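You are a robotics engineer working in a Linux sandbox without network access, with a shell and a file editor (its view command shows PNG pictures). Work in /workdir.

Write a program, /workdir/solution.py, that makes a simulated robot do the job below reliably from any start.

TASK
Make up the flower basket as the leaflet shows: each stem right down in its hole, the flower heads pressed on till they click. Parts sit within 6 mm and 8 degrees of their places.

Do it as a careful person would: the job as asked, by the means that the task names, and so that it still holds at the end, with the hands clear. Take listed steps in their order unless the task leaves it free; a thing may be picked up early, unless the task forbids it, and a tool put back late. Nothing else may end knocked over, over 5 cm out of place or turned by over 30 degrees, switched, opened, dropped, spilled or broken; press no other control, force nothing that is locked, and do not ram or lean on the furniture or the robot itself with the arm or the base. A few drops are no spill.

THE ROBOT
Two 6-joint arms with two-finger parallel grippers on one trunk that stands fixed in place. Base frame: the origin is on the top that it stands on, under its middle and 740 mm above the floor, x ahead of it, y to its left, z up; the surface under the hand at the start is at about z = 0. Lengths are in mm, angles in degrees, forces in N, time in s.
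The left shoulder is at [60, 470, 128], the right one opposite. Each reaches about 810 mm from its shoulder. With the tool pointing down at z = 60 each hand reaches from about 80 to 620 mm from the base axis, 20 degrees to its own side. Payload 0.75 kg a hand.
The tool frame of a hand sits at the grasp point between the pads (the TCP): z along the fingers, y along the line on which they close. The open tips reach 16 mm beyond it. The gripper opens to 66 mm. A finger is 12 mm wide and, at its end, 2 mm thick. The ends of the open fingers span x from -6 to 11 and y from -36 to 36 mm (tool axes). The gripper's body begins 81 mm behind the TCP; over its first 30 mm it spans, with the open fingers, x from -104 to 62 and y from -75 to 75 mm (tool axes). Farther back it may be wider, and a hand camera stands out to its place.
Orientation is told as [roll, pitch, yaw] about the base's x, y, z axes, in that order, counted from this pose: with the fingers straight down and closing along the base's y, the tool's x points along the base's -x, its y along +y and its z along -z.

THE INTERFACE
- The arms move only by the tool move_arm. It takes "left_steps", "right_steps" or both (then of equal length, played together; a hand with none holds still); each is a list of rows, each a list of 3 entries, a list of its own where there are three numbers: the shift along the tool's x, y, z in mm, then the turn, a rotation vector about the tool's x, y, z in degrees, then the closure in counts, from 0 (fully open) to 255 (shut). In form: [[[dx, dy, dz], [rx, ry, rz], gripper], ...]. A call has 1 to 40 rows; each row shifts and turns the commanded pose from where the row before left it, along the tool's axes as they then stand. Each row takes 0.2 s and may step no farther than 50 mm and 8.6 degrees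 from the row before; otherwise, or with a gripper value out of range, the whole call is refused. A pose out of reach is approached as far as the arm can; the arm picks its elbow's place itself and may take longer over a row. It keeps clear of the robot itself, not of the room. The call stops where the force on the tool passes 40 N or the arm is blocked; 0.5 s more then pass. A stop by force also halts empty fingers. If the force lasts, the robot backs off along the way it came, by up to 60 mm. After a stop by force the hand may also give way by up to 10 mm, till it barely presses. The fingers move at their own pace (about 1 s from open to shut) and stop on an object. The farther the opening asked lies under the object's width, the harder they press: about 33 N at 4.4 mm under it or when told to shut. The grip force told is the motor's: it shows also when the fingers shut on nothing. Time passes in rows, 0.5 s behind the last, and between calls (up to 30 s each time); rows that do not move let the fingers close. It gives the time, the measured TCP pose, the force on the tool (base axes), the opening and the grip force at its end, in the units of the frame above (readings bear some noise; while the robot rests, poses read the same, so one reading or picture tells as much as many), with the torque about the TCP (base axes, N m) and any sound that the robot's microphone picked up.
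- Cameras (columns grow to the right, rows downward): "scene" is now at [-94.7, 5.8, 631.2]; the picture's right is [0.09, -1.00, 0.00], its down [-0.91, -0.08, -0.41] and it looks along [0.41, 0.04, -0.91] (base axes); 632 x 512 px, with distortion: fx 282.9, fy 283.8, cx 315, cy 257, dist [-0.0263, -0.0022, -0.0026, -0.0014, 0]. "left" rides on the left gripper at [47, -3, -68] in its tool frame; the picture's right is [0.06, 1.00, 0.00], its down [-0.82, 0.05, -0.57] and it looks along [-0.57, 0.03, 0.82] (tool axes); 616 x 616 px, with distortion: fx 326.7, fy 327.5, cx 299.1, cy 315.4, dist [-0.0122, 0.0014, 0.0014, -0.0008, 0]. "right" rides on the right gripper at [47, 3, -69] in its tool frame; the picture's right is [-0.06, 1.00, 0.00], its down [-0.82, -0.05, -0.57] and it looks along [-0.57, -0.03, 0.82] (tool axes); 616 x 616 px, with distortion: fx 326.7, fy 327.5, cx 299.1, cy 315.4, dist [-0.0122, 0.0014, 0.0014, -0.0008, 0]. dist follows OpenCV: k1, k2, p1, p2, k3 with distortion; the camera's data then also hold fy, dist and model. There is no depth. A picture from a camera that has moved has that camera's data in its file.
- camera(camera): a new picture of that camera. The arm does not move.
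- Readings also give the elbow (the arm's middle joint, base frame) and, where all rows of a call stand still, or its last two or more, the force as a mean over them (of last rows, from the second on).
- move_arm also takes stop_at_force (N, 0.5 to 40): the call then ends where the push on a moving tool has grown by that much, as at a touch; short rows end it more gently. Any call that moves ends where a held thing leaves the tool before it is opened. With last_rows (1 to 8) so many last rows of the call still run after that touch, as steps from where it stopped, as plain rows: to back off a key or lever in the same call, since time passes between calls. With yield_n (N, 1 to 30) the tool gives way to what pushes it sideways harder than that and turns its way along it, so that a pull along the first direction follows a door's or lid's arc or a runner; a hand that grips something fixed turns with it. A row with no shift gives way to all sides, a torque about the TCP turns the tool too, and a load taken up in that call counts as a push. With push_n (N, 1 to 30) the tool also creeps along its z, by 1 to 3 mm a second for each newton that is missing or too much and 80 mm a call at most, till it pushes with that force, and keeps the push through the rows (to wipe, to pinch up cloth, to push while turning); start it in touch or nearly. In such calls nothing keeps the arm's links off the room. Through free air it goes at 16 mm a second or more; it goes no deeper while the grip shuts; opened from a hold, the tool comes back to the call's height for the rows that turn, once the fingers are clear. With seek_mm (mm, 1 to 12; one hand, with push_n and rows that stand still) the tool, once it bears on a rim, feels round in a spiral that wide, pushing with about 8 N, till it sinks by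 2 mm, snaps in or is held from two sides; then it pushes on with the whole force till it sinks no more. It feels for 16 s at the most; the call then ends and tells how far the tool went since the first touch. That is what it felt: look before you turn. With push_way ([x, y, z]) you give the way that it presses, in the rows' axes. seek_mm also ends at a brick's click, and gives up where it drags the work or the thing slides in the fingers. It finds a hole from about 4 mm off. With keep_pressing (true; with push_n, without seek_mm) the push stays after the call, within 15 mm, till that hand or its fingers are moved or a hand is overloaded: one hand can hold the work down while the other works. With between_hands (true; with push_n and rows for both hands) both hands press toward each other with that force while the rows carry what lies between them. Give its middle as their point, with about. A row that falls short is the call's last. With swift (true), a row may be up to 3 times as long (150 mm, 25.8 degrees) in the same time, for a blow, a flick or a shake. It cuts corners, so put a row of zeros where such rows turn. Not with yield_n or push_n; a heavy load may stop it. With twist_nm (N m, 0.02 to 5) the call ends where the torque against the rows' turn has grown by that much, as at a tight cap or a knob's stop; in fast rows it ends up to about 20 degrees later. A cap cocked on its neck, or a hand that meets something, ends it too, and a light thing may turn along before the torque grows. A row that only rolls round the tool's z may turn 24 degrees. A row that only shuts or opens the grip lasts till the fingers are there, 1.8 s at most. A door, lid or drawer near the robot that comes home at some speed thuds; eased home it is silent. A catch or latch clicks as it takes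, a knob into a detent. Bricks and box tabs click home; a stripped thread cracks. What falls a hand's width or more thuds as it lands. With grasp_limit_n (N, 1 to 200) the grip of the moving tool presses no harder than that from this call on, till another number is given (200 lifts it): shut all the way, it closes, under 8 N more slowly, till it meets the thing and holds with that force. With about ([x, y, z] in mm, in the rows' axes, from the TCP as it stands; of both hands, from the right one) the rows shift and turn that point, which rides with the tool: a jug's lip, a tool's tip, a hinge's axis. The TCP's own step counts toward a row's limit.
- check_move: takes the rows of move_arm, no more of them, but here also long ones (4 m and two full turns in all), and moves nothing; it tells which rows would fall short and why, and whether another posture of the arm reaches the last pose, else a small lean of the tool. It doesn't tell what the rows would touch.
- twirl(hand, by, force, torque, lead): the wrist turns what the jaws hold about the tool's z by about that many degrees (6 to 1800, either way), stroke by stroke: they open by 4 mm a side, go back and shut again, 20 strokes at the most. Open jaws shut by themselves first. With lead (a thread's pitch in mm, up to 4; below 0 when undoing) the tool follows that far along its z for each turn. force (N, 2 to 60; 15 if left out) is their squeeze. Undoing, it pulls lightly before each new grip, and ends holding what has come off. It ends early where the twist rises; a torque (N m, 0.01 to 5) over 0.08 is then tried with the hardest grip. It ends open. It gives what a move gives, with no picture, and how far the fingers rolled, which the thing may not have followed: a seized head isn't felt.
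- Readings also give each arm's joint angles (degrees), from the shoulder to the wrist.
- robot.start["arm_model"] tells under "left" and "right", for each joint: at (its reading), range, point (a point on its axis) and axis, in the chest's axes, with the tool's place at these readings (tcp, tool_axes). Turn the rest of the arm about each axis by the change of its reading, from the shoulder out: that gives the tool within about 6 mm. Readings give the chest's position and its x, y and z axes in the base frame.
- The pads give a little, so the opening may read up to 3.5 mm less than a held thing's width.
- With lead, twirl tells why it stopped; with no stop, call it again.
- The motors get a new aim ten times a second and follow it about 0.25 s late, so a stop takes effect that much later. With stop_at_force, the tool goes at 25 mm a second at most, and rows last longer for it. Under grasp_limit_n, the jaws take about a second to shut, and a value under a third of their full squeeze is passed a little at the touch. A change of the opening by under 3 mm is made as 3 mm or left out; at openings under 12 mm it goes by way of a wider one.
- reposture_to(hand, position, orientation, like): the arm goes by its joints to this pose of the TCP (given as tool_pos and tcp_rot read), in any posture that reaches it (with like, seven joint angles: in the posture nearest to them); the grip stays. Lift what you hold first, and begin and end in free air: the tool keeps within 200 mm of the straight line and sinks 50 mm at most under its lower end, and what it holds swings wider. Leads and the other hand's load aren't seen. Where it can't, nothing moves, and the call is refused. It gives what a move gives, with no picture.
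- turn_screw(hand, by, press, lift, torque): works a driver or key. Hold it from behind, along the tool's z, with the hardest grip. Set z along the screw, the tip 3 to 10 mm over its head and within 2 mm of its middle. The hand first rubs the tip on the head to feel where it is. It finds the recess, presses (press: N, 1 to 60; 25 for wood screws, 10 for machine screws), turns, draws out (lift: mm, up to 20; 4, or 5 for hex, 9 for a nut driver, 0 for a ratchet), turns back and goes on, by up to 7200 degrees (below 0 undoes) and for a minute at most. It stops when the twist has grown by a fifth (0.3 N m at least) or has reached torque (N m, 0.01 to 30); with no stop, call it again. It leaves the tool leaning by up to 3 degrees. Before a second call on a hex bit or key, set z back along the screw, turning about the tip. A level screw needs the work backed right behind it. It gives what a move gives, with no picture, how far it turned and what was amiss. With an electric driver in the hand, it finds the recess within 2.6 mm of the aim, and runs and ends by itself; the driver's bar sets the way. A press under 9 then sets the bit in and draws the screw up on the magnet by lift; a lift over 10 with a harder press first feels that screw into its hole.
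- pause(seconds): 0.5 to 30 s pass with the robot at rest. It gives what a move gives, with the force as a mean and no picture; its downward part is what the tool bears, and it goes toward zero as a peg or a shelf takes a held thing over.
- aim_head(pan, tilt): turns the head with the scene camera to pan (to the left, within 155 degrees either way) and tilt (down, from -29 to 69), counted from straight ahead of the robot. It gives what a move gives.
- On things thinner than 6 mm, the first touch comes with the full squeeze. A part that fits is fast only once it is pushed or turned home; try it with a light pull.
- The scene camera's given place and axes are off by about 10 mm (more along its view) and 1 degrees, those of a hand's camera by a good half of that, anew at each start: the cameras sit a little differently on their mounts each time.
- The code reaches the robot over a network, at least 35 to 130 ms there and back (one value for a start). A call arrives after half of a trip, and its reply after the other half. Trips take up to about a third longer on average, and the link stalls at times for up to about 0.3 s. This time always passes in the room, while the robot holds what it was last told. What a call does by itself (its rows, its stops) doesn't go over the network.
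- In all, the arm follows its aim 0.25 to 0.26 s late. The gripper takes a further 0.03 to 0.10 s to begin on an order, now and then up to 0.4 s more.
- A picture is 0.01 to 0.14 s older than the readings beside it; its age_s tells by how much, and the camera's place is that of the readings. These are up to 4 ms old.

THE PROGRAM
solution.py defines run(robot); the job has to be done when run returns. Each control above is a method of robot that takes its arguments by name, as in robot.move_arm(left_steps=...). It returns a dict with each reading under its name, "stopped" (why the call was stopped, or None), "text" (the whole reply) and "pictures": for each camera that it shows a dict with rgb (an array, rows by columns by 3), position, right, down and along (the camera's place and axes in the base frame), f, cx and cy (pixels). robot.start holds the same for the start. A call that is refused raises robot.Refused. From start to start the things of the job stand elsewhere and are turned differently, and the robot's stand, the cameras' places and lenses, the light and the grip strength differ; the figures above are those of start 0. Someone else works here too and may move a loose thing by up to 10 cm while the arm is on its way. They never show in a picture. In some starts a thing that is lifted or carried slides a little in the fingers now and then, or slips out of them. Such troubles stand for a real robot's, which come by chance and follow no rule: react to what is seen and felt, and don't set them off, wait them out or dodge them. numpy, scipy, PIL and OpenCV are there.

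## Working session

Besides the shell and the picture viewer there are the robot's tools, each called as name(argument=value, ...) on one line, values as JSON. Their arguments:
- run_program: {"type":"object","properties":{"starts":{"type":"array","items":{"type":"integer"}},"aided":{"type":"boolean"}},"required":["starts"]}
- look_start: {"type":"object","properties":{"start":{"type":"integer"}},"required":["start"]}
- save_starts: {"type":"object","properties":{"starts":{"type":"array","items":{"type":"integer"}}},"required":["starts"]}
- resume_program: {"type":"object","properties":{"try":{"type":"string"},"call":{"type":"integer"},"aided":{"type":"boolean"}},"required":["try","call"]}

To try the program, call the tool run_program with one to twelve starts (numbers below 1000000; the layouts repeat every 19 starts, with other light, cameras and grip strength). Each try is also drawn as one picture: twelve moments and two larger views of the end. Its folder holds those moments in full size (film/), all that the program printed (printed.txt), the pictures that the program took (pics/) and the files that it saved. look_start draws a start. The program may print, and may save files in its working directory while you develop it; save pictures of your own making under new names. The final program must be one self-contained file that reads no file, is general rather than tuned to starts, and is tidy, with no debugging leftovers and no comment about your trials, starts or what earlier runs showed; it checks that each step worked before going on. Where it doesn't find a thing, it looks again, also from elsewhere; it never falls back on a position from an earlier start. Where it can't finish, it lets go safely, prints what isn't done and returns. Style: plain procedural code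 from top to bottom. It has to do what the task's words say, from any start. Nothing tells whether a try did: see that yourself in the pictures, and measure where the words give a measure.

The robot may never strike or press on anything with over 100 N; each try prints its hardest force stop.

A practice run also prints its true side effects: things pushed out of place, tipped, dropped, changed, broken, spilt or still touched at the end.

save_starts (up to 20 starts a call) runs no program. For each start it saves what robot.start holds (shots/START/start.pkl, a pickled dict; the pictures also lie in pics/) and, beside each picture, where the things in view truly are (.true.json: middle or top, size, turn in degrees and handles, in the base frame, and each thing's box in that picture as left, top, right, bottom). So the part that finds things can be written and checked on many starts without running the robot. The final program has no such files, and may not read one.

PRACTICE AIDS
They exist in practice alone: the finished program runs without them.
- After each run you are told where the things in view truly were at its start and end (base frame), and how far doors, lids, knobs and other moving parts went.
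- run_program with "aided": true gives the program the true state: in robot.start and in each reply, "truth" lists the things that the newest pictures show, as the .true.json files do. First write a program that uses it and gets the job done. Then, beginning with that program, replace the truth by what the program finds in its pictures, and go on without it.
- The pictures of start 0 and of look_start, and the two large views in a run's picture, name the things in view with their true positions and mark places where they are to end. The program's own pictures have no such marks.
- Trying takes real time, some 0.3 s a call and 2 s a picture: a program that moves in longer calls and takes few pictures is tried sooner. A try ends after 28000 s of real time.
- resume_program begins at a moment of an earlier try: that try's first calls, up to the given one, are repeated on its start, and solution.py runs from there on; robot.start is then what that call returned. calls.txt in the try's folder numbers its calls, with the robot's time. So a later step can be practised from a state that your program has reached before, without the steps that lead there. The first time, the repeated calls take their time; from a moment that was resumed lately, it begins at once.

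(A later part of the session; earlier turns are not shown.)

run_program(starts=[2012,2013,2014,2015,2016,2017,2018,2019,2020,2028,2030,2031])

```text
start 2012: the program ran to its end; ended at 824 s after 637 calls; force stops 0; side effects: none; picture: runs/039_start2012/film.png
truly, at the start (base frame, mm): foam-filled basket middle [272.0, 20.0, 31.0], turned -107.0 degrees; short stem middle [267.0, -132.0, 44.0], turned -90.0 degrees; long stem middle [325.0, -132.0, 59.0], turned -90.0 degrees; leaf sprig middle [195.0, -300.0, 10.0], turned 35.0 degrees; short stem middle [267.0, -187.0, 44.0], turned -90.0 degrees; long stem middle [325.0, -187.0, 59.0], turned -90.0 degrees; leaf sprig middle [325.0, -297.0, 48.0], turned -90.0 degrees; short stem middle [267.0, -242.0, 44.0], turned -90.0 degrees; long stem middle [325.0, -242.0, 59.0], turned -90.0 degrees; leaf sprig middle [472.0, -236.0, 44.0], turned 131.0 degrees; lily middle [382.0, -188.0, 89.0], turned -90.0 degrees; cosmos head middle [253.0, 326.0, 17.0], turned -83.0 degrees; pompom head middle [326.0, 335.0, 24.0], turned -83.0 degrees; cosmos head middle [261.0, 256.0, 17.0], turned -83.0 degrees; pompom head middle [335.0, 265.0, 24.0], turned -83.0 degrees; cosmos head middle [269.0, 187.0, 17.0], turned -83.0 degrees
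truly, at the end (base frame, mm): foam-filled basket middle [271.0, 22.0, 31.0], turned -107.0 degrees; short stem middle [312.0, 59.0, 62.0], turned -80.0 degrees; long stem middle [246.0, -1.0, 77.0], turned -40.0 degrees; leaf sprig middle [226.0, -21.0, 66.0], turned 147.0 degrees; short stem middle [218.0, 38.0, 62.0], turned -75.0 degrees; long stem middle [305.0, 13.0, 77.0], turned -116.0 degrees; leaf sprig middle [256.0, 82.0, 66.0], turned -55.0 degrees; short stem middle [285.0, -32.0, 62.0], turned -110.0 degrees; long stem middle [263.0, 56.0, 77.0], turned -51.0 degrees; leaf sprig middle [331.0, 3.0, 66.0], turned 161.0 degrees; lily middle [272.0, 24.0, 107.0], turned -71.0 degrees; cosmos head middle [217.0, 40.0, 107.0], turned -84.0 degrees; pompom head middle [263.0, 56.0, 144.0], turned -119.0 degrees; cosmos head middle [285.0, -31.0, 107.0], turned -105.0 degrees; pompom head middle [245.0, 1.0, 144.0], turned -112.0 degrees; cosmos head middle [312.0, 60.0, 107.0], turned -80.0 degrees
set 16 snaps 6 cpu 67 wall 2287

start 2013: the program ran to its end; ended at 1502 s after 978 calls; force stops 0; side effects: sprig is still touched; picture: runs/039_start2013/film.png
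truly, at the start (base frame, mm): foam-filled basket middle [283.0, 15.0, 31.0], turned -100.0 degrees; short stem middle [196.0, -127.0, 44.0], turned -92.0 degrees; long stem middle [254.0, -129.0, 59.0], turned -92.0 degrees; leaf sprig middle [380.0, -21.0, 44.0], turned -81.0 degrees; short stem middle [195.0, -182.0, 44.0], turned -92.0 degrees; long stem middle [252.0, -184.0, 59.0], turned -92.0 degrees; leaf sprig middle [283.0, -317.0, 44.0], turned -8.0 degrees; short stem middle [193.0, -237.0, 44.0], turned -92.0 degrees; long stem middle [251.0, -239.0, 59.0], turned -92.0 degrees; leaf sprig middle [350.0, -265.0, 10.0], turned -176.0 degrees; lily middle [309.0, -185.0, 89.0], turned -91.0 degrees; cosmos head middle [231.0, 327.0, 17.0], turned -87.0 degrees; pompom head middle [305.0, 331.0, 24.0], turned -87.0 degrees; cosmos head middle [235.0, 257.0, 17.0], turned -87.0 degrees; pompom head middle [309.0, 261.0, 24.0], turned -87.0 degrees; cosmos head middle [239.0, 187.0, 17.0], turned -87.0 degrees
truly, at the end (base frame, mm): foam-filled basket middle [284.0, 16.0, 31.0], turned -100.0 degrees; short stem middle [196.0, -127.0, 44.0], turned -92.0 degrees; long stem middle [254.0, -129.0, 59.0], turned -92.0 degrees; leaf sprig middle [245.0, -32.0, 66.0], turned -44.0 degrees; short stem middle [195.0, -182.0, 44.0], turned -92.0 degrees; long stem middle [252.0, -184.0, 59.0], turned -92.0 degrees; leaf sprig middle [346.0, 6.0, 66.0], turned -54.0 degrees; short stem middle [193.0, -237.0, 44.0], turned -92.0 degrees; long stem middle [251.0, -239.0, 59.0], turned -92.0 degrees; leaf sprig middle [264.0, 75.0, 66.0], turned 37.0 degrees; lily middle [309.0, -185.0, 89.0], turned -91.0 degrees; pompom head middle [305.0, 331.0, 24.0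], turned -87.0 degrees; cosmos head middle [235.0, 257.0, 17.0], turned -87.0 degrees; pompom head middle [309.0, 261.0, 24.0], turned -87.0 degrees; pompom head middle [313.0, 191.0, 24.0], turned -87.0 degrees; stem block middle [252.0, -212.0, 17.0], turned -92.0 degrees
Trouble: the basket has been moved
first:first + 40]}, **options))
                          ~~~~~~~~~~~~~~^^^^^^^^^^^^^^^^^^^^^^^^^^^^^^^^^^^^^^^^^^^^^^^^^^^^^^^^
  File "solution.py", line 2222, in call
    if s.t > CAP: raise SystemError('dev time cap')
                  ^^^^^^^^^^^^^^^^^^^^^^^^^^^^^^^^^
SystemError: dev time cap

set 2 snaps 0 cpu 174 wall 3597

start 2014: the program ran to its end; ended at 763 s after 621 calls; force stops 0; side effects: none; picture: runs/039_start2014/film.png
truly, at the start (base frame, mm): foam-filled basket middle [270.0, 28.0, 31.0], turned 157.0 degrees; short stem middle [262.0, -143.0, 44.0], turned -84.0 degrees; long stem middle [320.0, -137.0, 59.0], turned -84.0 degrees; leaf sprig middle [453.0, -177.0, 10.0], turned -153.0 degrees; short stem middle [267.0, -198.0, 44.0], turned -84.0 degrees; long stem middle [325.0, -192.0, 59.0], turned -84.0 degrees; leaf sprig middle [336.0, -301.0, 48.0], turned -84.0 degrees; short stem middle [273.0, -252.0, 44.0], turned -84.0 degrees; long stem middle [330.0, -247.0, 59.0], turned -84.0 degrees; leaf sprig middle [388.0, -241.0, 48.0], turned -84.0 degrees; lily middle [382.0, -187.0, 89.0], turned -84.0 degrees; cosmos head middle [289.0, 359.0, 17.0], turned -94.0 degrees; pompom head middle [363.0, 353.0, 24.0], turned -94.0 degrees; cosmos head middle [284.0, 289.0, 17.0], turned -94.0 degrees; pompom head middle [357.0, 283.0, 24.0], turned -94.0 degrees; cosmos head middle [278.0, 219.0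, 17.0], turned -94.0 degrees
truly, at the end (base frame, mm): foam-filled basket middle [271.0, 29.0, 31.0], turned 157.0 degrees; short stem middle [305.0, -14.0, 62.0], turned -84.0 degrees; long stem middle [256.0, -2.0, 77.0], turned -37.0 degrees; leaf sprig middle [246.0, -28.0, 66.0], turned 13.0 degrees; long stem middle [304.0, 34.0, 77.0], turned -100.0 degrees; leaf sprig middle [233.0, 79.0, 66.0], turned -46.0 degrees; short stem middle [215.0, 23.0, 62.0], turned -81.0 degrees; long stem middle [250.0, 57.0, 77.0], turned -63.0 degrees; leaf sprig middle [333.0, 36.0, 66.0], turned -124.0 degrees; lily middle [270.0, 27.0, 107.0], turned -53.0 degrees; cosmos head middle [214.0, 24.0, 107.0], turned 121.0 degrees; pompom head middle [250.0, 57.0, 144.0], turned -131.0 degrees; cosmos head middle [304.0, -13.0, 107.0], turned -13.0 degrees; pompom head middle [302.0, 33.0, 144.0], turned -119.0 degrees; cosmos head middle [293.0, 81.0, 107.0], turned -52.0 degrees; pompom head middle [255.0, -1.0, 144.0], turned -112.0 degrees
set 16 snaps 6 cpu 64 wall 2123

start 2015: the program ran to its end; ended at 787 s after 626 calls; force stops 0; side effects: none; picture: runs/039_start2015/film.png
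truly, at the start (base frame, mm): foam-filled basket middle [274.0, -11.0, 31.0], turned -86.0 degrees; short stem middle [227.0, -191.0, 44.0], turned -106.0 degrees; long stem middle [282.0, -207.0, 59.0], turned -106.0 degrees; leaf sprig middle [181.0, -349.0, 48.0], turned -106.0 degrees; short stem middle [211.0, -244.0, 44.0], turned -106.0 degrees; long stem middle [267.0, -260.0, 59.0], turned -106.0 degrees; leaf sprig middle [237.0, -366.0, 48.0], turned -106.0 degrees; short stem middle [196.0, -297.0, 44.0], turned -106.0 degrees; long stem middle [252.0, -313.0, 59.0], turned -106.0 degrees; leaf sprig middle [320.0, -361.0, 50.0], turned 75.0 degrees; lily middle [341.0, -193.0, 12.0], turned 67.0 degrees; cosmos head middle [225.0, 295.0, 17.0], turned -93.0 degrees; pompom head middle [299.0, 291.0, 24.0], turned -93.0 degrees; cosmos head middle [221.0, 226.0, 17.0], turned -93.0 degrees; pompom head middle [295.0, 221.0, 24.0], turned -93.0 degrees; cosmos head middle [217.0, 156.0, 17.0], turned -93.0 degrees
truly, at the end (base frame, mm): foam-filled basket middle [274.0, -10.0, 31.0], turned -87.0 degrees; short stem middle [300.0, 39.0, 62.0], turned -103.0 degrees; long stem middle [308.0, -8.0, 77.0], turned -131.0 degrees; leaf sprig middle [336.0, -6.0, 66.0], turned 150.0 degrees; short stem middle [218.0, -12.0, 62.0], turned -39.0 degrees; long stem middle [254.0, 20.0, 77.0], turned -69.0 degrees; leaf sprig middle [240.0, 42.0, 66.0], turned -144.0 degrees; short stem middle [304.0, -56.0, 62.0], turned -8.0 degrees; long stem middle [258.0, -41.0, 77.0], turned -92.0 degrees; leaf sprig middle [245.0, -64.0, 66.0], turned -94.0 degrees; lily middle [276.0, -9.0, 107.0], turned 145.0 degrees; cosmos head middle [303.0, -55.0, 107.0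], turned -95.0 degrees; pompom head middle [252.0, 21.0, 144.0], turned -119.0 degrees; cosmos head middle [217.0, -12.0, 107.0], turned -57.0 degrees; pompom head middle [307.0, -7.0, 144.0], turned -126.0 degrees; cosmos head middle [300.0, 39.0, 107.0], turned -132.0 degrees
set 16 snaps 6 cpu 64 wall 2280

start 2016: the program ran to its end; ended at 681 s after 565 calls; force stops 0; side effects: none; picture: runs/039_start2016/film.png
truly, at the start (base frame, mm): foam-filled basket middle [314.0, 40.0, 31.0], turned -90.0 degrees; short stem middle [262.0, -125.0, 44.0], turned -85.0 degrees; long stem middle [319.0, -119.0, 59.0], turned -85.0 degrees; leaf sprig middle [277.0, -289.0, 48.0], turned -85.0 degrees; short stem middle [267.0, -180.0, 44.0], turned -85.0 degrees; long stem middle [325.0, -174.0, 59.0], turned -85.0 degrees; leaf sprig middle [335.0, -284.0, 48.0], turned -85.0 degrees; short stem middle [272.0, -234.0, 44.0], turned -85.0 degrees; long stem middle [330.0, -229.0, 59.0], turned -85.0 degrees; leaf sprig middle [387.0, -223.0, 48.0], turned -85.0 degrees; lily middle [381.0, -169.0, 89.0], turned -85.0 degrees; cosmos head middle [267.0, 332.0, 17.0], turned -86.0 degrees; pompom head middle [341.0, 337.0, 24.0], turned -86.0 degrees; cosmos head middle [272.0, 262.0, 17.0], turned -86.0 degrees; pompom head middle [346.0, 267.0, 24.0], turned -86.0 degrees; cosmos head middle [278.0, 192.0, 17.0], turned -86.0 degrees
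truly, at the end (base frame, mm): foam-filled basket middle [314.0, 41.0, 31.0], turned -89.0 degrees; short stem middle [342.0, 91.0, 62.0], turned -88.0 degrees; long stem middle [298.0, 12.0, 77.0], turned -45.0 degrees; leaf sprig middle [377.0, 41.0, 66.0], turned -100.0 degrees; short stem middle [258.0, 41.0, 62.0], turned -72.0 degrees; long stem middle [349.0, 40.0, 77.0], turned -96.0 degrees; leaf sprig middle [282.0, 95.0, 66.0], turned -47.0 degrees; short stem middle [343.0, -7.0, 62.0], turned -101.0 degrees; long stem middle [297.0, 71.0, 77.0], turned -73.0 degrees; leaf sprig middle [284.0, -12.0, 66.0], turned -42.0 degrees; lily middle [316.0, 39.0, 107.0], turned -70.0 degrees; cosmos head middle [257.0, 42.0, 107.0], turned -61.0 degrees; pompom head middle [297.0, 71.0, 144.0], turned -113.0 degrees; cosmos head middle [343.0, -7.0, 107.0], turned -106.0 degrees; pompom head middle [350.0, 38.0, 144.0], turned -111.0 degrees; cosmos head middle [342.0, 92.0, 107.0], turned -67.0 degrees
set 16 snaps 6 cpu 55 wall 1942

start 2017: the program ran to its end; ended at 841 s after 664 calls; force stops 0; side effects: none; picture: runs/039_start2017/film.png
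truly, at the start (base frame, mm): foam-filled basket middle [327.0, 48.0, 31.0], turned -88.0 degrees; short stem middle [268.0, -131.0, 44.0], turned -92.0 degrees; long stem middle [326.0, -132.0, 59.0], turned -92.0 degrees; leaf sprig middle [263.0, -296.0, 48.0], turned -92.0 degrees; short stem middle [266.0, -186.0, 44.0], turned -92.0 degrees; long stem middle [324.0, -187.0, 59.0], turned -92.0 degrees; leaf sprig middle [436.0, -298.0, 10.0], turned 140.0 degrees; short stem middle [265.0, -241.0, 44.0], turned -92.0 degrees; long stem middle [323.0, -242.0, 59.0], turned -92.0 degrees; leaf sprig middle [306.0, -312.0, 50.0], turned 173.0 degrees; lily middle [381.0, -189.0, 89.0], turned -91.0 degrees; cosmos head middle [290.0, 335.0, 17.0], turned -89.0 degrees; pompom head middle [364.0, 337.0, 24.0], turned -89.0 degrees; cosmos head middle [291.0, 265.0, 17.0], turned -89.0 degrees; pompom head middle [365.0, 267.0, 24.0], turned -89.0 degrees; cosmos head middle [293.0, 195.0, 17.0], turned -89.0 degrees
truly, at the end (base frame, mm): foam-filled basket middle [328.0, 50.0, 31.0], turned -87.0 degrees; short stem middle [272.0, 48.0, 62.0], turned -74.0 degrees; long stem middle [363.0, 52.0, 77.0], turned -78.0 degrees; leaf sprig middle [296.0, 102.0, 66.0], turned -177.0 degrees; short stem middle [358.0, 3.0, 62.0], turned -78.0 degrees; long stem middle [309.0, 80.0, 77.0], turned -31.0 degrees; leaf sprig middle [390.0, 53.0, 66.0], turned 82.0 degrees; short stem middle [354.0, 100.0, 62.0], turned -113.0 degrees; long stem middle [311.0, 19.0, 77.0], turned -65.0 degrees; leaf sprig middle [299.0, -4.0, 66.0], turned -160.0 degrees; lily middle [331.0, 50.0, 107.0], turned -79.0 degrees; cosmos head middle [270.0, 49.0, 107.0], turned -138.0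 degrees; pompom head middle [308.0, 82.0, 144.0], turned -128.0 degrees; cosmos head middle [357.0, 5.0, 107.0], turned -17.0 degrees; pompom head middle [362.0, 54.0, 144.0], turned -114.0 degrees; cosmos head middle [353.0, 101.0, 107.0], turned -59.0 degrees
set 16 snaps 6 cpu 71 wall 2299

start 2018: the program ran to its end; ended at 853 s after 673 calls; force stops 0; side effects: none; picture: runs/039_start2018/film.png
truly, at the start (base frame, mm): foam-filled basket middle [323.0, 31.0, 31.0], turned -89.0 degrees; short stem middle [267.0, -132.0, 44.0], turned -90.0 degrees; long stem middle [325.0, -132.0, 59.0], turned -90.0 degrees; leaf sprig middle [248.0, -291.0, 50.0], turned -62.0 degrees; short stem middle [267.0, -187.0, 44.0], turned -90.0 degrees; long stem middle [325.0, -187.0, 59.0], turned -90.0 degrees; leaf sprig middle [325.0, -297.0, 48.0], turned -90.0 degrees; short stem middle [267.0, -242.0, 44.0], turned -90.0 degrees; long stem middle [325.0, -242.0, 59.0], turned -90.0 degrees; leaf sprig middle [419.0, -327.0, 10.0], turned 158.0 degrees; lily middle [396.0, -28.0, 12.0], turned 142.0 degrees; cosmos head middle [280.0, 347.0, 17.0], turned -85.0 degrees; pompom head middle [353.0, 354.0, 24.0], turned -85.0 degrees; cosmos head middle [286.0, 277.0, 17.0], turned -85.0 degrees; pompom head middle [360.0, 284.0, 24.0], turned -85.0 degrees; cosmos head middle [293.0, 207.0, 17.0], turned -85.0 degrees
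truly, at the end (base frame, mm): foam-filled basket middle [323.0, 31.0, 31.0], turned -90.0 degrees; short stem middle [266.0, 31.0, 62.0], turned -78.0 degrees; long stem middle [304.0, 62.0, 77.0], turned -56.0 degrees; leaf sprig middle [386.0, 32.0, 66.0], turned 72.0 degrees; short stem middle [351.0, -16.0, 62.0], turned -95.0 degrees; long stem middle [358.0, 32.0, 77.0], turned -122.0 degrees; leaf sprig middle [292.0, 85.0, 66.0], turned -70.0 degrees; short stem middle [350.0, 80.0, 62.0], turned -126.0 degrees; long stem middle [305.0, 2.0, 77.0], turned -75.0 degrees; leaf sprig middle [292.0, -23.0, 66.0], turned 54.0 degrees; lily middle [324.0, 29.0, 107.0], turned 33.0 degrees; cosmos head middle [350.0, 80.0, 107.0], turned -70.0 degrees; pompom head middle [301.0, 63.0, 144.0], turned -117.0 degrees; cosmos head middle [352.0, -15.0, 107.0], turned -99.0 degrees; pompom head middle [305.0, 4.0, 144.0], turned -116.0 degrees; cosmos head middle [265.0, 32.0, 107.0], turned -43.0 degrees
set 16 snaps 6 cpu 73 wall 2321

start 2019: the program ran to its end; ended at 777 s after 621 calls; force stops 0; side effects: none; picture: runs/039_start2019/film.png
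truly, at the start (base frame, mm): foam-filled basket middle [327.0, 31.0, 31.0], turned 77.0 degrees; short stem middle [260.0, -140.0, 44.0], turned -84.0 degrees; long stem middle [318.0, -134.0, 59.0], turned -84.0 degrees; leaf sprig middle [278.0, -304.0, 48.0], turned -84.0 degrees; short stem middle [266.0, -195.0, 44.0], turned -84.0 degrees; long stem middle [324.0, -189.0, 59.0], turned -84.0 degrees; leaf sprig middle [514.0, -125.0, 10.0], turned -143.0 degrees; short stem middle [272.0, -249.0, 44.0], turned -84.0 degrees; long stem middle [330.0, -243.0, 59.0], turned -84.0 degrees; leaf sprig middle [336.0, -298.0, 48.0], turned -8.0 degrees; lily middle [381.0, -183.0, 89.0], turned -84.0 degrees; cosmos head middle [279.0, 345.0, 17.0], turned -84.0 degrees; pompom head middle [353.0, 352.0, 24.0], turned -84.0 degrees; cosmos head middle [286.0, 275.0, 17.0], turned -84.0 degrees; pompom head middle [360.0, 282.0, 24.0], turned -84.0 degrees; cosmos head middle [293.0, 205.0, 17.0], turned -84.0 degrees
truly, at the end (base frame, mm): foam-filled basket middle [326.0, 31.0, 31.0], turned 77.0 degrees; short stem middle [381.0, 19.0, 62.0], turned -83.0 degrees; long stem middle [336.0, -2.0, 77.0], turned -38.0 degrees; leaf sprig middle [266.0, 45.0, 66.0], turned -81.0 degrees; short stem middle [289.0, -11.0, 62.0], turned -69.0 degrees; long stem middle [291.0, 40.0, 77.0], turned -110.0 degrees; leaf sprig middle [345.0, -29.0, 66.0], turned 139.0 degrees; short stem middle [310.0, 84.0, 62.0], turned -56.0 degrees; long stem middle [349.0, 56.0, 77.0], turned -79.0 degrees; leaf sprig middle [369.0, 76.0, 66.0], turned 15.0 degrees; lily middle [326.0, 31.0, 107.0], turned -75.0 degrees; cosmos head middle [380.0, 20.0, 107.0], turned -52.0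 degrees; pompom head middle [347.0, 54.0, 144.0], turned -119.0 degrees; cosmos head middle [310.0, 84.0, 107.0], turned -172.0 degrees; pompom head middle [290.0, 41.0, 144.0], turned -110.0 degrees; cosmos head middle [288.0, -11.0, 107.0], turned -103.0 degrees
set 16 snaps 6 cpu 61 wall 2128

start 2020: the program ran to its end; ended at 773 s after 656 calls; force stops 0; side effects: none; picture: runs/039_start2020/film.png
truly, at the start (base frame, mm): foam-filled basket middle [338.0, -6.0, 31.0], turned -92.0 degrees; short stem middle [277.0, -178.0, 44.0], turned -92.0 degrees; long stem middle [335.0, -180.0, 59.0], turned -92.0 degrees; leaf sprig middle [271.0, -343.0, 48.0], turned -92.0 degrees; short stem middle [275.0, -233.0, 44.0], turned -92.0 degrees; long stem middle [333.0, -235.0, 59.0], turned -92.0 degrees; leaf sprig middle [355.0, -517.0, 10.0], turned -109.0 degrees; short stem middle [273.0, -288.0, 44.0], turned -92.0 degrees; long stem middle [331.0, -290.0, 59.0], turned -92.0 degrees; leaf sprig middle [555.0, -231.0, 11.0], turned 128.0 degrees; lily middle [446.0, -194.0, 12.0], turned -162.0 degrees; cosmos head middle [289.0, 285.0, 17.0], turned -90.0 degrees; pompom head middle [363.0, 285.0, 24.0], turned -90.0 degrees; cosmos head middle [289.0, 215.0, 17.0], turned -90.0 degrees; pompom head middle [363.0, 215.0, 24.0], turned -90.0 degrees; cosmos head middle [289.0, 145.0, 17.0], turned -90.0 degrees
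truly, at the end (base frame, mm): foam-filled basket middle [339.0, -5.0, 31.0], turned -92.0 degrees; long stem middle [320.0, -33.0, 77.0], turned -78.0 degrees; leaf sprig middle [309.0, 51.0, 66.0], turned -47.0 degrees; short stem middle [283.0, -3.0, 62.0], turned -88.0 degrees; long stem middle [373.0, -6.0, 77.0], turned -109.0 degrees; leaf sprig middle [306.0, -57.0, 66.0], turned -17.0 degrees; short stem middle [368.0, 44.0, 62.0], turned -78.0 degrees; long stem middle [322.0, 27.0, 77.0], turned -72.0 degrees; leaf sprig middle [400.0, -7.0, 66.0], turned -99.0 degrees; lily middle [340.0, -3.0, 107.0], turned 140.0 degrees; cosmos head middle [368.0, 45.0, 107.0], turned -133.0 degrees; pompom head middle [320.0, 30.0, 144.0], turned -124.0 degrees; cosmos head middle [366.0, -54.0, 107.0], turned -20.0 degrees; pompom head middle [370.0, -7.0, 144.0], turned -114.0 degrees; cosmos head middle [283.0, -3.0, 107.0], turned -44.0 degrees; pompom head middle [318.0, -31.0, 144.0], turned -100.0 degrees
Trouble: the cosmos head was not gripped as planned
set 16 snaps 6 cpu 69 wall 2177

start 2028: the program ran to its end; ended at 827 s after 654 calls; force stops 0; side effects: none; picture: runs/039_start2028/film.png
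truly, at the start (base frame, mm): foam-filled basket middle [302.0, 32.0, 31.0], turned -84.0 degrees; short stem middle [267.0, -133.0, 44.0], turned -90.0 degrees; long stem middle [325.0, -132.0, 59.0], turned -90.0 degrees; leaf sprig middle [250.0, -297.0, 44.0], turned 77.0 degrees; short stem middle [267.0, -188.0, 44.0], turned -90.0 degrees; long stem middle [325.0, -187.0, 59.0], turned -90.0 degrees; leaf sprig middle [352.0, -318.0, 50.0], turned -40.0 degrees; short stem middle [267.0, -243.0, 44.0], turned -90.0 degrees; long stem middle [325.0, -242.0, 59.0], turned -90.0 degrees; leaf sprig middle [438.0, -74.0, 10.0], turned -31.0 degrees; lily middle [425.0, -155.0, 12.0], turned -168.0 degrees; cosmos head middle [264.0, 360.0, 17.0], turned -87.0 degrees; pompom head middle [338.0, 364.0, 24.0], turned -87.0 degrees; cosmos head middle [269.0, 290.0, 17.0], turned -87.0 degrees; pompom head middle [342.0, 294.0, 24.0], turned -87.0 degrees; cosmos head middle [273.0, 220.0, 17.0], turned -87.0 degrees
truly, at the end (base frame, mm): foam-filled basket middle [305.0, 35.0, 31.0], turned -83.0 degrees; short stem middle [338.0, -9.0, 62.0], turned -89.0 degrees; long stem middle [291.0, 4.0, 77.0], turned -74.0 degrees; leaf sprig middle [367.0, 41.0, 66.0], turned -176.0 degrees; short stem middle [249.0, 29.0, 62.0], turned -83.0 degrees; long stem middle [284.0, 62.0, 77.0], turned -40.0 degrees; leaf sprig middle [268.0, 84.0, 66.0], turned 5.0 degrees; short stem middle [327.0, 86.0, 62.0], turned -103.0 degrees; long stem middle [339.0, 39.0, 77.0], turned -134.0 degrees; leaf sprig middle [280.0, -23.0, 66.0], turned 85.0 degrees; lily middle [307.0, 35.0, 107.0], turned -180.0 degrees; cosmos head middle [250.0, 30.0, 107.0], turned -127.0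 degrees; pompom head middle [283.0, 62.0, 144.0], turned -117.0 degrees; cosmos head middle [337.0, -8.0, 107.0], turned -102.0 degrees; pompom head middle [339.0, 39.0, 144.0], turned -114.0 degrees; cosmos head middle [327.0, 86.0, 107.0], turned -135.0 degrees
set 16 snaps 6 cpu 73 wall 2241

start 2030: the program ran to its end; ended at 839 s after 654 calls; force stops 0; side effects: none; picture: runs/039_start2030/film.png
truly, at the start (base frame, mm): foam-filled basket middle [286.0, -74.0, 31.0], turned -26.0 degrees; short stem middle [202.0, -230.0, 44.0], turned -87.0 degrees; long stem middle [260.0, -227.0, 59.0], turned -87.0 degrees; leaf sprig middle [200.0, -390.0, 50.0], turned -119.0 degrees; short stem middle [205.0, -285.0, 44.0], turned -87.0 degrees; long stem middle [263.0, -282.0, 59.0], turned -87.0 degrees; leaf sprig middle [332.0, -395.0, 44.0], turned -13.0 degrees; short stem middle [208.0, -340.0, 44.0], turned -87.0 degrees; long stem middle [266.0, -337.0, 59.0], turned -87.0 degrees; leaf sprig middle [350.0, -179.0, 10.0], turned 44.0 degrees; lily middle [320.0, -279.0, 89.0], turned -87.0 degrees; cosmos head middle [234.0, 240.0, 17.0], turned -94.0 degrees; pompom head middle [308.0, 235.0, 24.0], turned -94.0 degrees; cosmos head middle [229.0, 170.0, 17.0], turned -94.0 degrees; pompom head middle [303.0, 165.0, 24.0], turned -94.0 degrees; cosmos head middle [225.0, 100.0, 17.0], turned -94.0 degrees
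truly, at the end (base frame, mm): foam-filled basket middle [286.0, -73.0, 31.0], turned -28.0 degrees; short stem middle [257.0, -26.0, 62.0], turned -80.0 degrees; long stem middle [251.0, -73.0, 77.0], turned -84.0 degrees; leaf sprig middle [316.0, -17.0, 66.0], turned -55.0 degrees; short stem middle [342.0, -71.0, 62.0], turned -90.0 degrees; long stem middle [304.0, -103.0, 77.0], turned -40.0 degrees; leaf sprig middle [225.0, -75.0, 66.0], turned 17.0 degrees; short stem middle [259.0, -122.0, 62.0], turned 30.0 degrees; long stem middle [303.0, -41.0, 77.0], turned -58.0 degrees; leaf sprig middle [318.0, -126.0, 66.0], turned -69.0 degrees; lily middle [287.0, -73.0, 107.0], turned -57.0 degrees; cosmos head middle [341.0, -70.0, 107.0], turned 162.0 degrees; pompom head middle [302.0, -38.0, 144.0], turned -107.0 degrees; cosmos head middle [257.0, -26.0, 107.0], turned -8.0 degrees; pompom head middle [304.0, -103.0, 144.0], turned -111.0 degrees; cosmos head middle [259.0, -120.0, 107.0], turned -89.0 degrees
Trouble: the cosmos head was not gripped as planned
set 16 snaps 6 cpu 66 wall 2313

start 2031: the program ran to its end; ended at 907 s after 687 calls; force stops 0; side effects: none; picture: runs/039_start2031/film.png
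truly, at the start (base frame, mm): foam-filled basket middle [272.0, 20.0, 31.0], turned -107.0 degrees; short stem middle [267.0, -132.0, 44.0], turned -90.0 degrees; long stem middle [325.0, -132.0, 59.0], turned -90.0 degrees; leaf sprig middle [195.0, -300.0, 10.0], turned 35.0 degrees; short stem middle [267.0, -187.0, 44.0], turned -90.0 degrees; long stem middle [325.0, -187.0, 59.0], turned -90.0 degrees; leaf sprig middle [325.0, -297.0, 48.0], turned -90.0 degrees; short stem middle [267.0, -242.0, 44.0], turned -90.0 degrees; long stem middle [325.0, -242.0, 59.0], turned -90.0 degrees; leaf sprig middle [472.0, -236.0, 44.0], turned 131.0 degrees; lily middle [382.0, -188.0, 89.0], turned -90.0 degrees; cosmos head middle [253.0, 326.0, 17.0], turned -83.0 degrees; pompom head middle [326.0, 335.0, 24.0], turned -83.0 degrees; cosmos head middle [261.0, 256.0, 17.0], turned -83.0 degrees; pompom head middle [335.0, 265.0, 24.0], turned -83.0 degrees; cosmos head middle [269.0, 187.0, 17.0], turned -83.0 degrees
truly, at the end (base frame, mm): foam-filled basket middle [272.0, 21.0, 31.0], turned -108.0 degrees; short stem middle [314.0, 59.0, 62.0], turned -84.0 degrees; long stem middle [247.0, -1.0, 77.0], turned -36.0 degrees; leaf sprig middle [330.0, 3.0, 66.0], turned 153.0 degrees; short stem middle [218.0, 38.0, 62.0], turned -81.0 degrees; long stem middle [305.0, 11.0, 77.0], turned -111.0 degrees; leaf sprig middle [258.0, 82.0, 66.0], turned -57.0 degrees; short stem middle [284.0, -34.0, 62.0], turned -119.0 degrees; long stem middle [264.0, 57.0, 77.0], turned -52.0 degrees; leaf sprig middle [226.0, -20.0, 66.0], turned 9.0 degrees; lily middle [273.0, 24.0, 107.0], turned -83.0 degrees; cosmos head middle [217.0, 40.0, 107.0], turned -12.0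 degrees; pompom head middle [305.0, 11.0, 144.0], turned -125.0 degrees; cosmos head middle [284.0, -34.0, 107.0], turned -35.0 degrees; pompom head middle [265.0, 59.0, 144.0], turned -108.0 degrees; cosmos head middle [316.0, 60.0, 107.0], turned -83.0 degrees
set 16 snaps 6 cpu 71 wall 2455
```

```bash
cd /workdir
grep -e prepare -e choose_grip -e '####' -e '!!' -e ' > ' -e hover -e search runs/039_start2013/notes.txt | cut -c1-210 | head -70
```

```text
[35 t32] > survey tray
[40 t40] > survey rack
[49 t57] > seek leaf sprig
[49 t57] search leaf sprig [376.84 -20.94  42.5 ] tilt 179.4 worth 1.69  cpu 1.8
[55 t67] search leaf sprig [379.39 -22.64  44.59] tilt 178.9 worth 1.72  cpu 1.7
[61 t78] search leaf sprig [ 280.1  -318.23   42.03] tilt 80.1 worth 1.72  cpu 1.7
[61 t78] search leaf sprig [ 346.41 -266.12    9.22] tilt 79.5 worth 1.54  cpu 1.8
[69 t90] search leaf sprig [ 346.73 -266.77    9.13] tilt 79.3 worth 1.68  cpu 1.8
[69 t90] > seek long stem
[69 t90] search long stem [ 250.5  -185.97   68.7 ] tilt 178.4 worth 0.87  
[81 t106] search long stem [ 250.17 -185.49   56.41] tilt 0.5 worth 1.00  
[87 t114] search long stem [ 250.35 -185.46   66.45] tilt 177.6 worth 0.94  cpu 2.3
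[107 t143] search long stem [436.07 -71.28  68.44] tilt 150.6 worth 1.02  
[114 t154] search long stem [332.65 508.81  40.14] tilt 107.3 worth 1.17  
[129 t188] search long stem [ 249.98 -187.28   58.7 ] tilt 0.0 worth 1.05  
[136 t200] search long stem [407.23 -69.57  62.14] tilt 127.9 worth 1.09  
[183 t284] search long stem [ 248.84 -183.59   61.74] tilt 179.5 worth 1.04  cpu 1.6
[192 t297] search long stem [ 250.84 -183.11   53.74] tilt 2.8 worth 0.94  cpu 1.6
[206 t316] search long stem [214.54 536.15  30.84] tilt 113.9 worth 1.09  
[221 t342] prepare leaf sprig [379.39 -22.64  44.59] tilt 178.9; leaf sprig [ 280.1  -318.23   42.03] tilt 80.1; leaf sprig [ 346.73 -266.77    9.13] tilt 79.3 n=15 walls (np.float64(680.0), np.float64(-584.0))
[221 t342] choose_grip == leaf sprig [ 280.1  -318.23   42.03] tilt 80.1 hold ['right', 65.0, 60.0, 12.5] worth -1.6 open 37 lean 23 
[233 t362] #### Trouble: the basket has been moved
[233 t362] > take_stock 
[236 t365] > survey basket
[240 t370] > seek long stem
[246 t375] search long stem [ 252.69 -185.75   58.86] tilt 1.3 worth 1.53  
[264 t404] search long stem [398.38  65.85  71.39] tilt 124.7 worth 0.98  
[270 t411] search long stem [ 253.35 -183.     62.9 ] tilt 17.3 worth 1.17  
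[276 t418] search long stem [416.22 -93.92  90.29] tilt 115.1 worth 1.06  
[282 t425] search long stem [430.   -72.28  70.93] tilt 150.9 worth 1.17  
[288 t430] search long stem [ 471.14 -142.03   41.33] tilt 47.9 worth 1.10  cpu 2.0
[302 t453] search long stem [245.22  86.84  41.29] tilt 135.4 worth 0.94  
[311 t468] search long stem [ 392.32 -230.62   61.78] tilt 4.4 worth 0.89  
[318 t478] search long stem [ 245.69 -190.72   57.15] tilt 7.5 worth 1.13  cpu 1.9
[333 t518] search long stem [ 291.6  -288.    119.63] tilt 146.1 worth 0.94  
[346 t539] search long stem [ 252.33 -184.96   57.79] tilt 0.3 worth 1.44  
[352 t549] search long stem [410.62 136.23  77.  ] tilt 124.8 worth 0.96  
[366 t568] search long stem [ 450.65 -292.6    71.3 ] tilt 174.9 worth 1.02  
[389 t610] search long stem [ 153.07 -329.83   94.49] tilt 165.2 worth 0.91  
[396 t628] search long stem [ 180.52 -410.87  123.37] tilt 131.2 worth 0.85  
[403 t643] search long stem [ 248.74 -172.     57.91] tilt 23.3 worth 1.08  
[410 t659] search long stem [ 252.55 -184.71   58.54] tilt 0.4 worth 1.41  
[428 t685] search long stem [ 251.72 -184.9    58.07] tilt 0.0 worth 1.17  
[435 t695] search long stem [ 249.72 -178.94   70.29] tilt 156.7 worth 1.23  
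[453 t718] search long stem [308.33  74.53  61.75] tilt 117.6 worth 0.86  
[465 t735] hover hole 9 worth 7.2 q [ 78.4   47.47  60.07 -59.21  88.04 109.15] 
[487 t759] choose_grip == leaf sprig [ 346.73 -266.77    9.13] tilt 79.3 hold ['right', 29.0, 80.0, 12.5] worth -8.4 open 15.8 lean 24 cpu 2.7
[496 t776] > lay_down 
[501 t786] > take_stock 
[504 t790] > seek leaf sprig
[511 t800] search leaf sprig [ 402.58 -492.71    6.8 ] tilt 81.2 worth 1.51  
[517 t809] search leaf sprig [ 402.26 -492.44    7.24] tilt 80.4 worth 1.56  cpu 2.0
[517 t809] > seek long stem
[531 t826] search long stem [ 251.28 -187.71   55.71] tilt 2.5 worth 1.09  
[539 t835] search long stem [ 250.41 -185.49   54.52] tilt 0.9 worth 1.02  
[547 t848] search long stem [413.53 -97.8   55.25] tilt 128.5 worth 1.06  
[568 t879] search long stem [430.59 -65.06  62.85] tilt 138.3 worth 0.87  
[575 t889] search long stem [325.12 543.6   29.19] tilt 75.8 worth 1.19  
[590 t922] search long stem [ 249.99 -186.86   55.58] tilt 179.7 worth 1.21  
[597 t934] search long stem [ 411.96 -105.82   68.19] tilt 143.9 worth 1.08  
[613 t969] search long stem [ 251.69 -184.43   57.58] tilt 0.8 worth 1.01  
[650 t1024] search long stem [ 252.   -183.77   55.65] tilt 178.6 worth 1.15  
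[663 t1042] search long stem [306.53 513.4   48.49] tilt 117.6 worth 1.00  
[682 t1068] search long stem [ 252.61 -184.44   64.29] tilt 179.1 worth 1.06  
[688 t1075] search long stem [ 250.51 -185.     56.49] tilt 1.2 worth 1.32  
[695 t1082] search long stem [ 250.48 -184.95   55.07] tilt 0.2 worth 1.08  
[695 t1082] choose_grip == leaf sprig [ 402.26 -492.44    7.24] tilt 80.4 hold ['right', 65.0, 40.0, 12.5] worth 1.1 open 37 lean 42 
[710 t1112] hover hole 7 worth 8.9 q [69.36 23.2  92.5   2.02 24.3  -2.83] 
[744 t1147] choose_grip == leaf sprig [379.39 -22.64  44.59] tilt 178.9 hold ['right', 65.0, -160.0, 9.0] worth -11.7 open 48 lean 19 
[752 t1160] > lay_down 
```

```bash
cd /workdir && ls && ls runs | tail -20 && wc -l src/*.py && cat dev/lib3.py && cat dev/build.sh
```

```text
dev
pics
runs
shots
solution.py
src
start0
036_start2007
036_start2008
036_start2009
036_start2010
036_start2011
037_start2000
037_start2011
038_start75
039_start2012
039_start2013
039_start2014
039_start2015
039_start2016
039_start2017
039_start2018
039_start2019
039_start2020
039_start2028
039_start2030
039_start2031
   150 src/10_geometry.py
   186 src/20_arm.py
    89 src/30_camera.py
   120 src/40_calibrate.py
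   116 src/50_things.py
   440 src/55_vision.py
   215 src/60_plan.py
   252 src/70_survey.py
   184 src/75_grips.py
   425 src/80_job.py
  2177 total
exec(open('/workdir/dev/lib2.py').read())
import copy
def load3(run):
    global RUN
    RUN=sorted(glob.glob(f'/workdir/runs/{run}') or glob.glob(f'/workdir/runs/{run}*'))[-1]
    D=pickle.load(open(RUN+'/log.pkl','rb')); pics=[p for p in sorted(glob.glob(RUN+'/pics/*.png'),key=lambda p:int(os.path.basename(p).split('_')[0])) if not os.path.basename(p).startswith('000')]
    for e,p in zip(D['log'],pics[-len(D['log']):]): e['path']=p
    return {e['n']:e for e in D['log']}
def state(e):
    A,W=copy.deepcopy(e['state']); ARM.clear(); ARM.update(A); WORLD.clear(); WORLD.update(W); WORLD['rng']=np.random.default_rng(0); WORLD.setdefault('laid down',0)
    if int(os.path.basename(RUN)[:3])<=29: WORLD['white']={c:w+4 for c,w in WORLD['white'].items()}
def vw(e):
    v=copy.deepcopy(e['view']); v['rgb']=np.array(Image.open(e['path']).convert('RGB'))
    if 'arms' not in v:
        keep=dict(ARM); ARM.update(e['state'][0]); v['arms']=[arm_balls(h,joints_now(h),ARM[h]['width']) for h in SIDE]; ARM.update(keep)
    return v
def save(ims,path,cols=4):
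    h=max(i.shape[0] for i in ims); w=max(i.shape[1] for i in ims); rows=(len(ims)+cols-1)//cols
    out=np.zeros((rows*h,min(cols,len(ims))*w,3),np.uint8)
    for k,i in enumerate(ims): out[k//cols*h:k//cols*h+i.shape[0],k%cols*w:k%cols*w+i.shape[1]]=i
    Image.fromarray(out).save(path)
#!/bin/bash
cd /workdir; if [ "$1" = final ]; then cat src/*.py > solution.py; else cat src/*.py dev/devlib.py dev/${1:-e17}.py > solution.py; fi; python -c "import solution"
```

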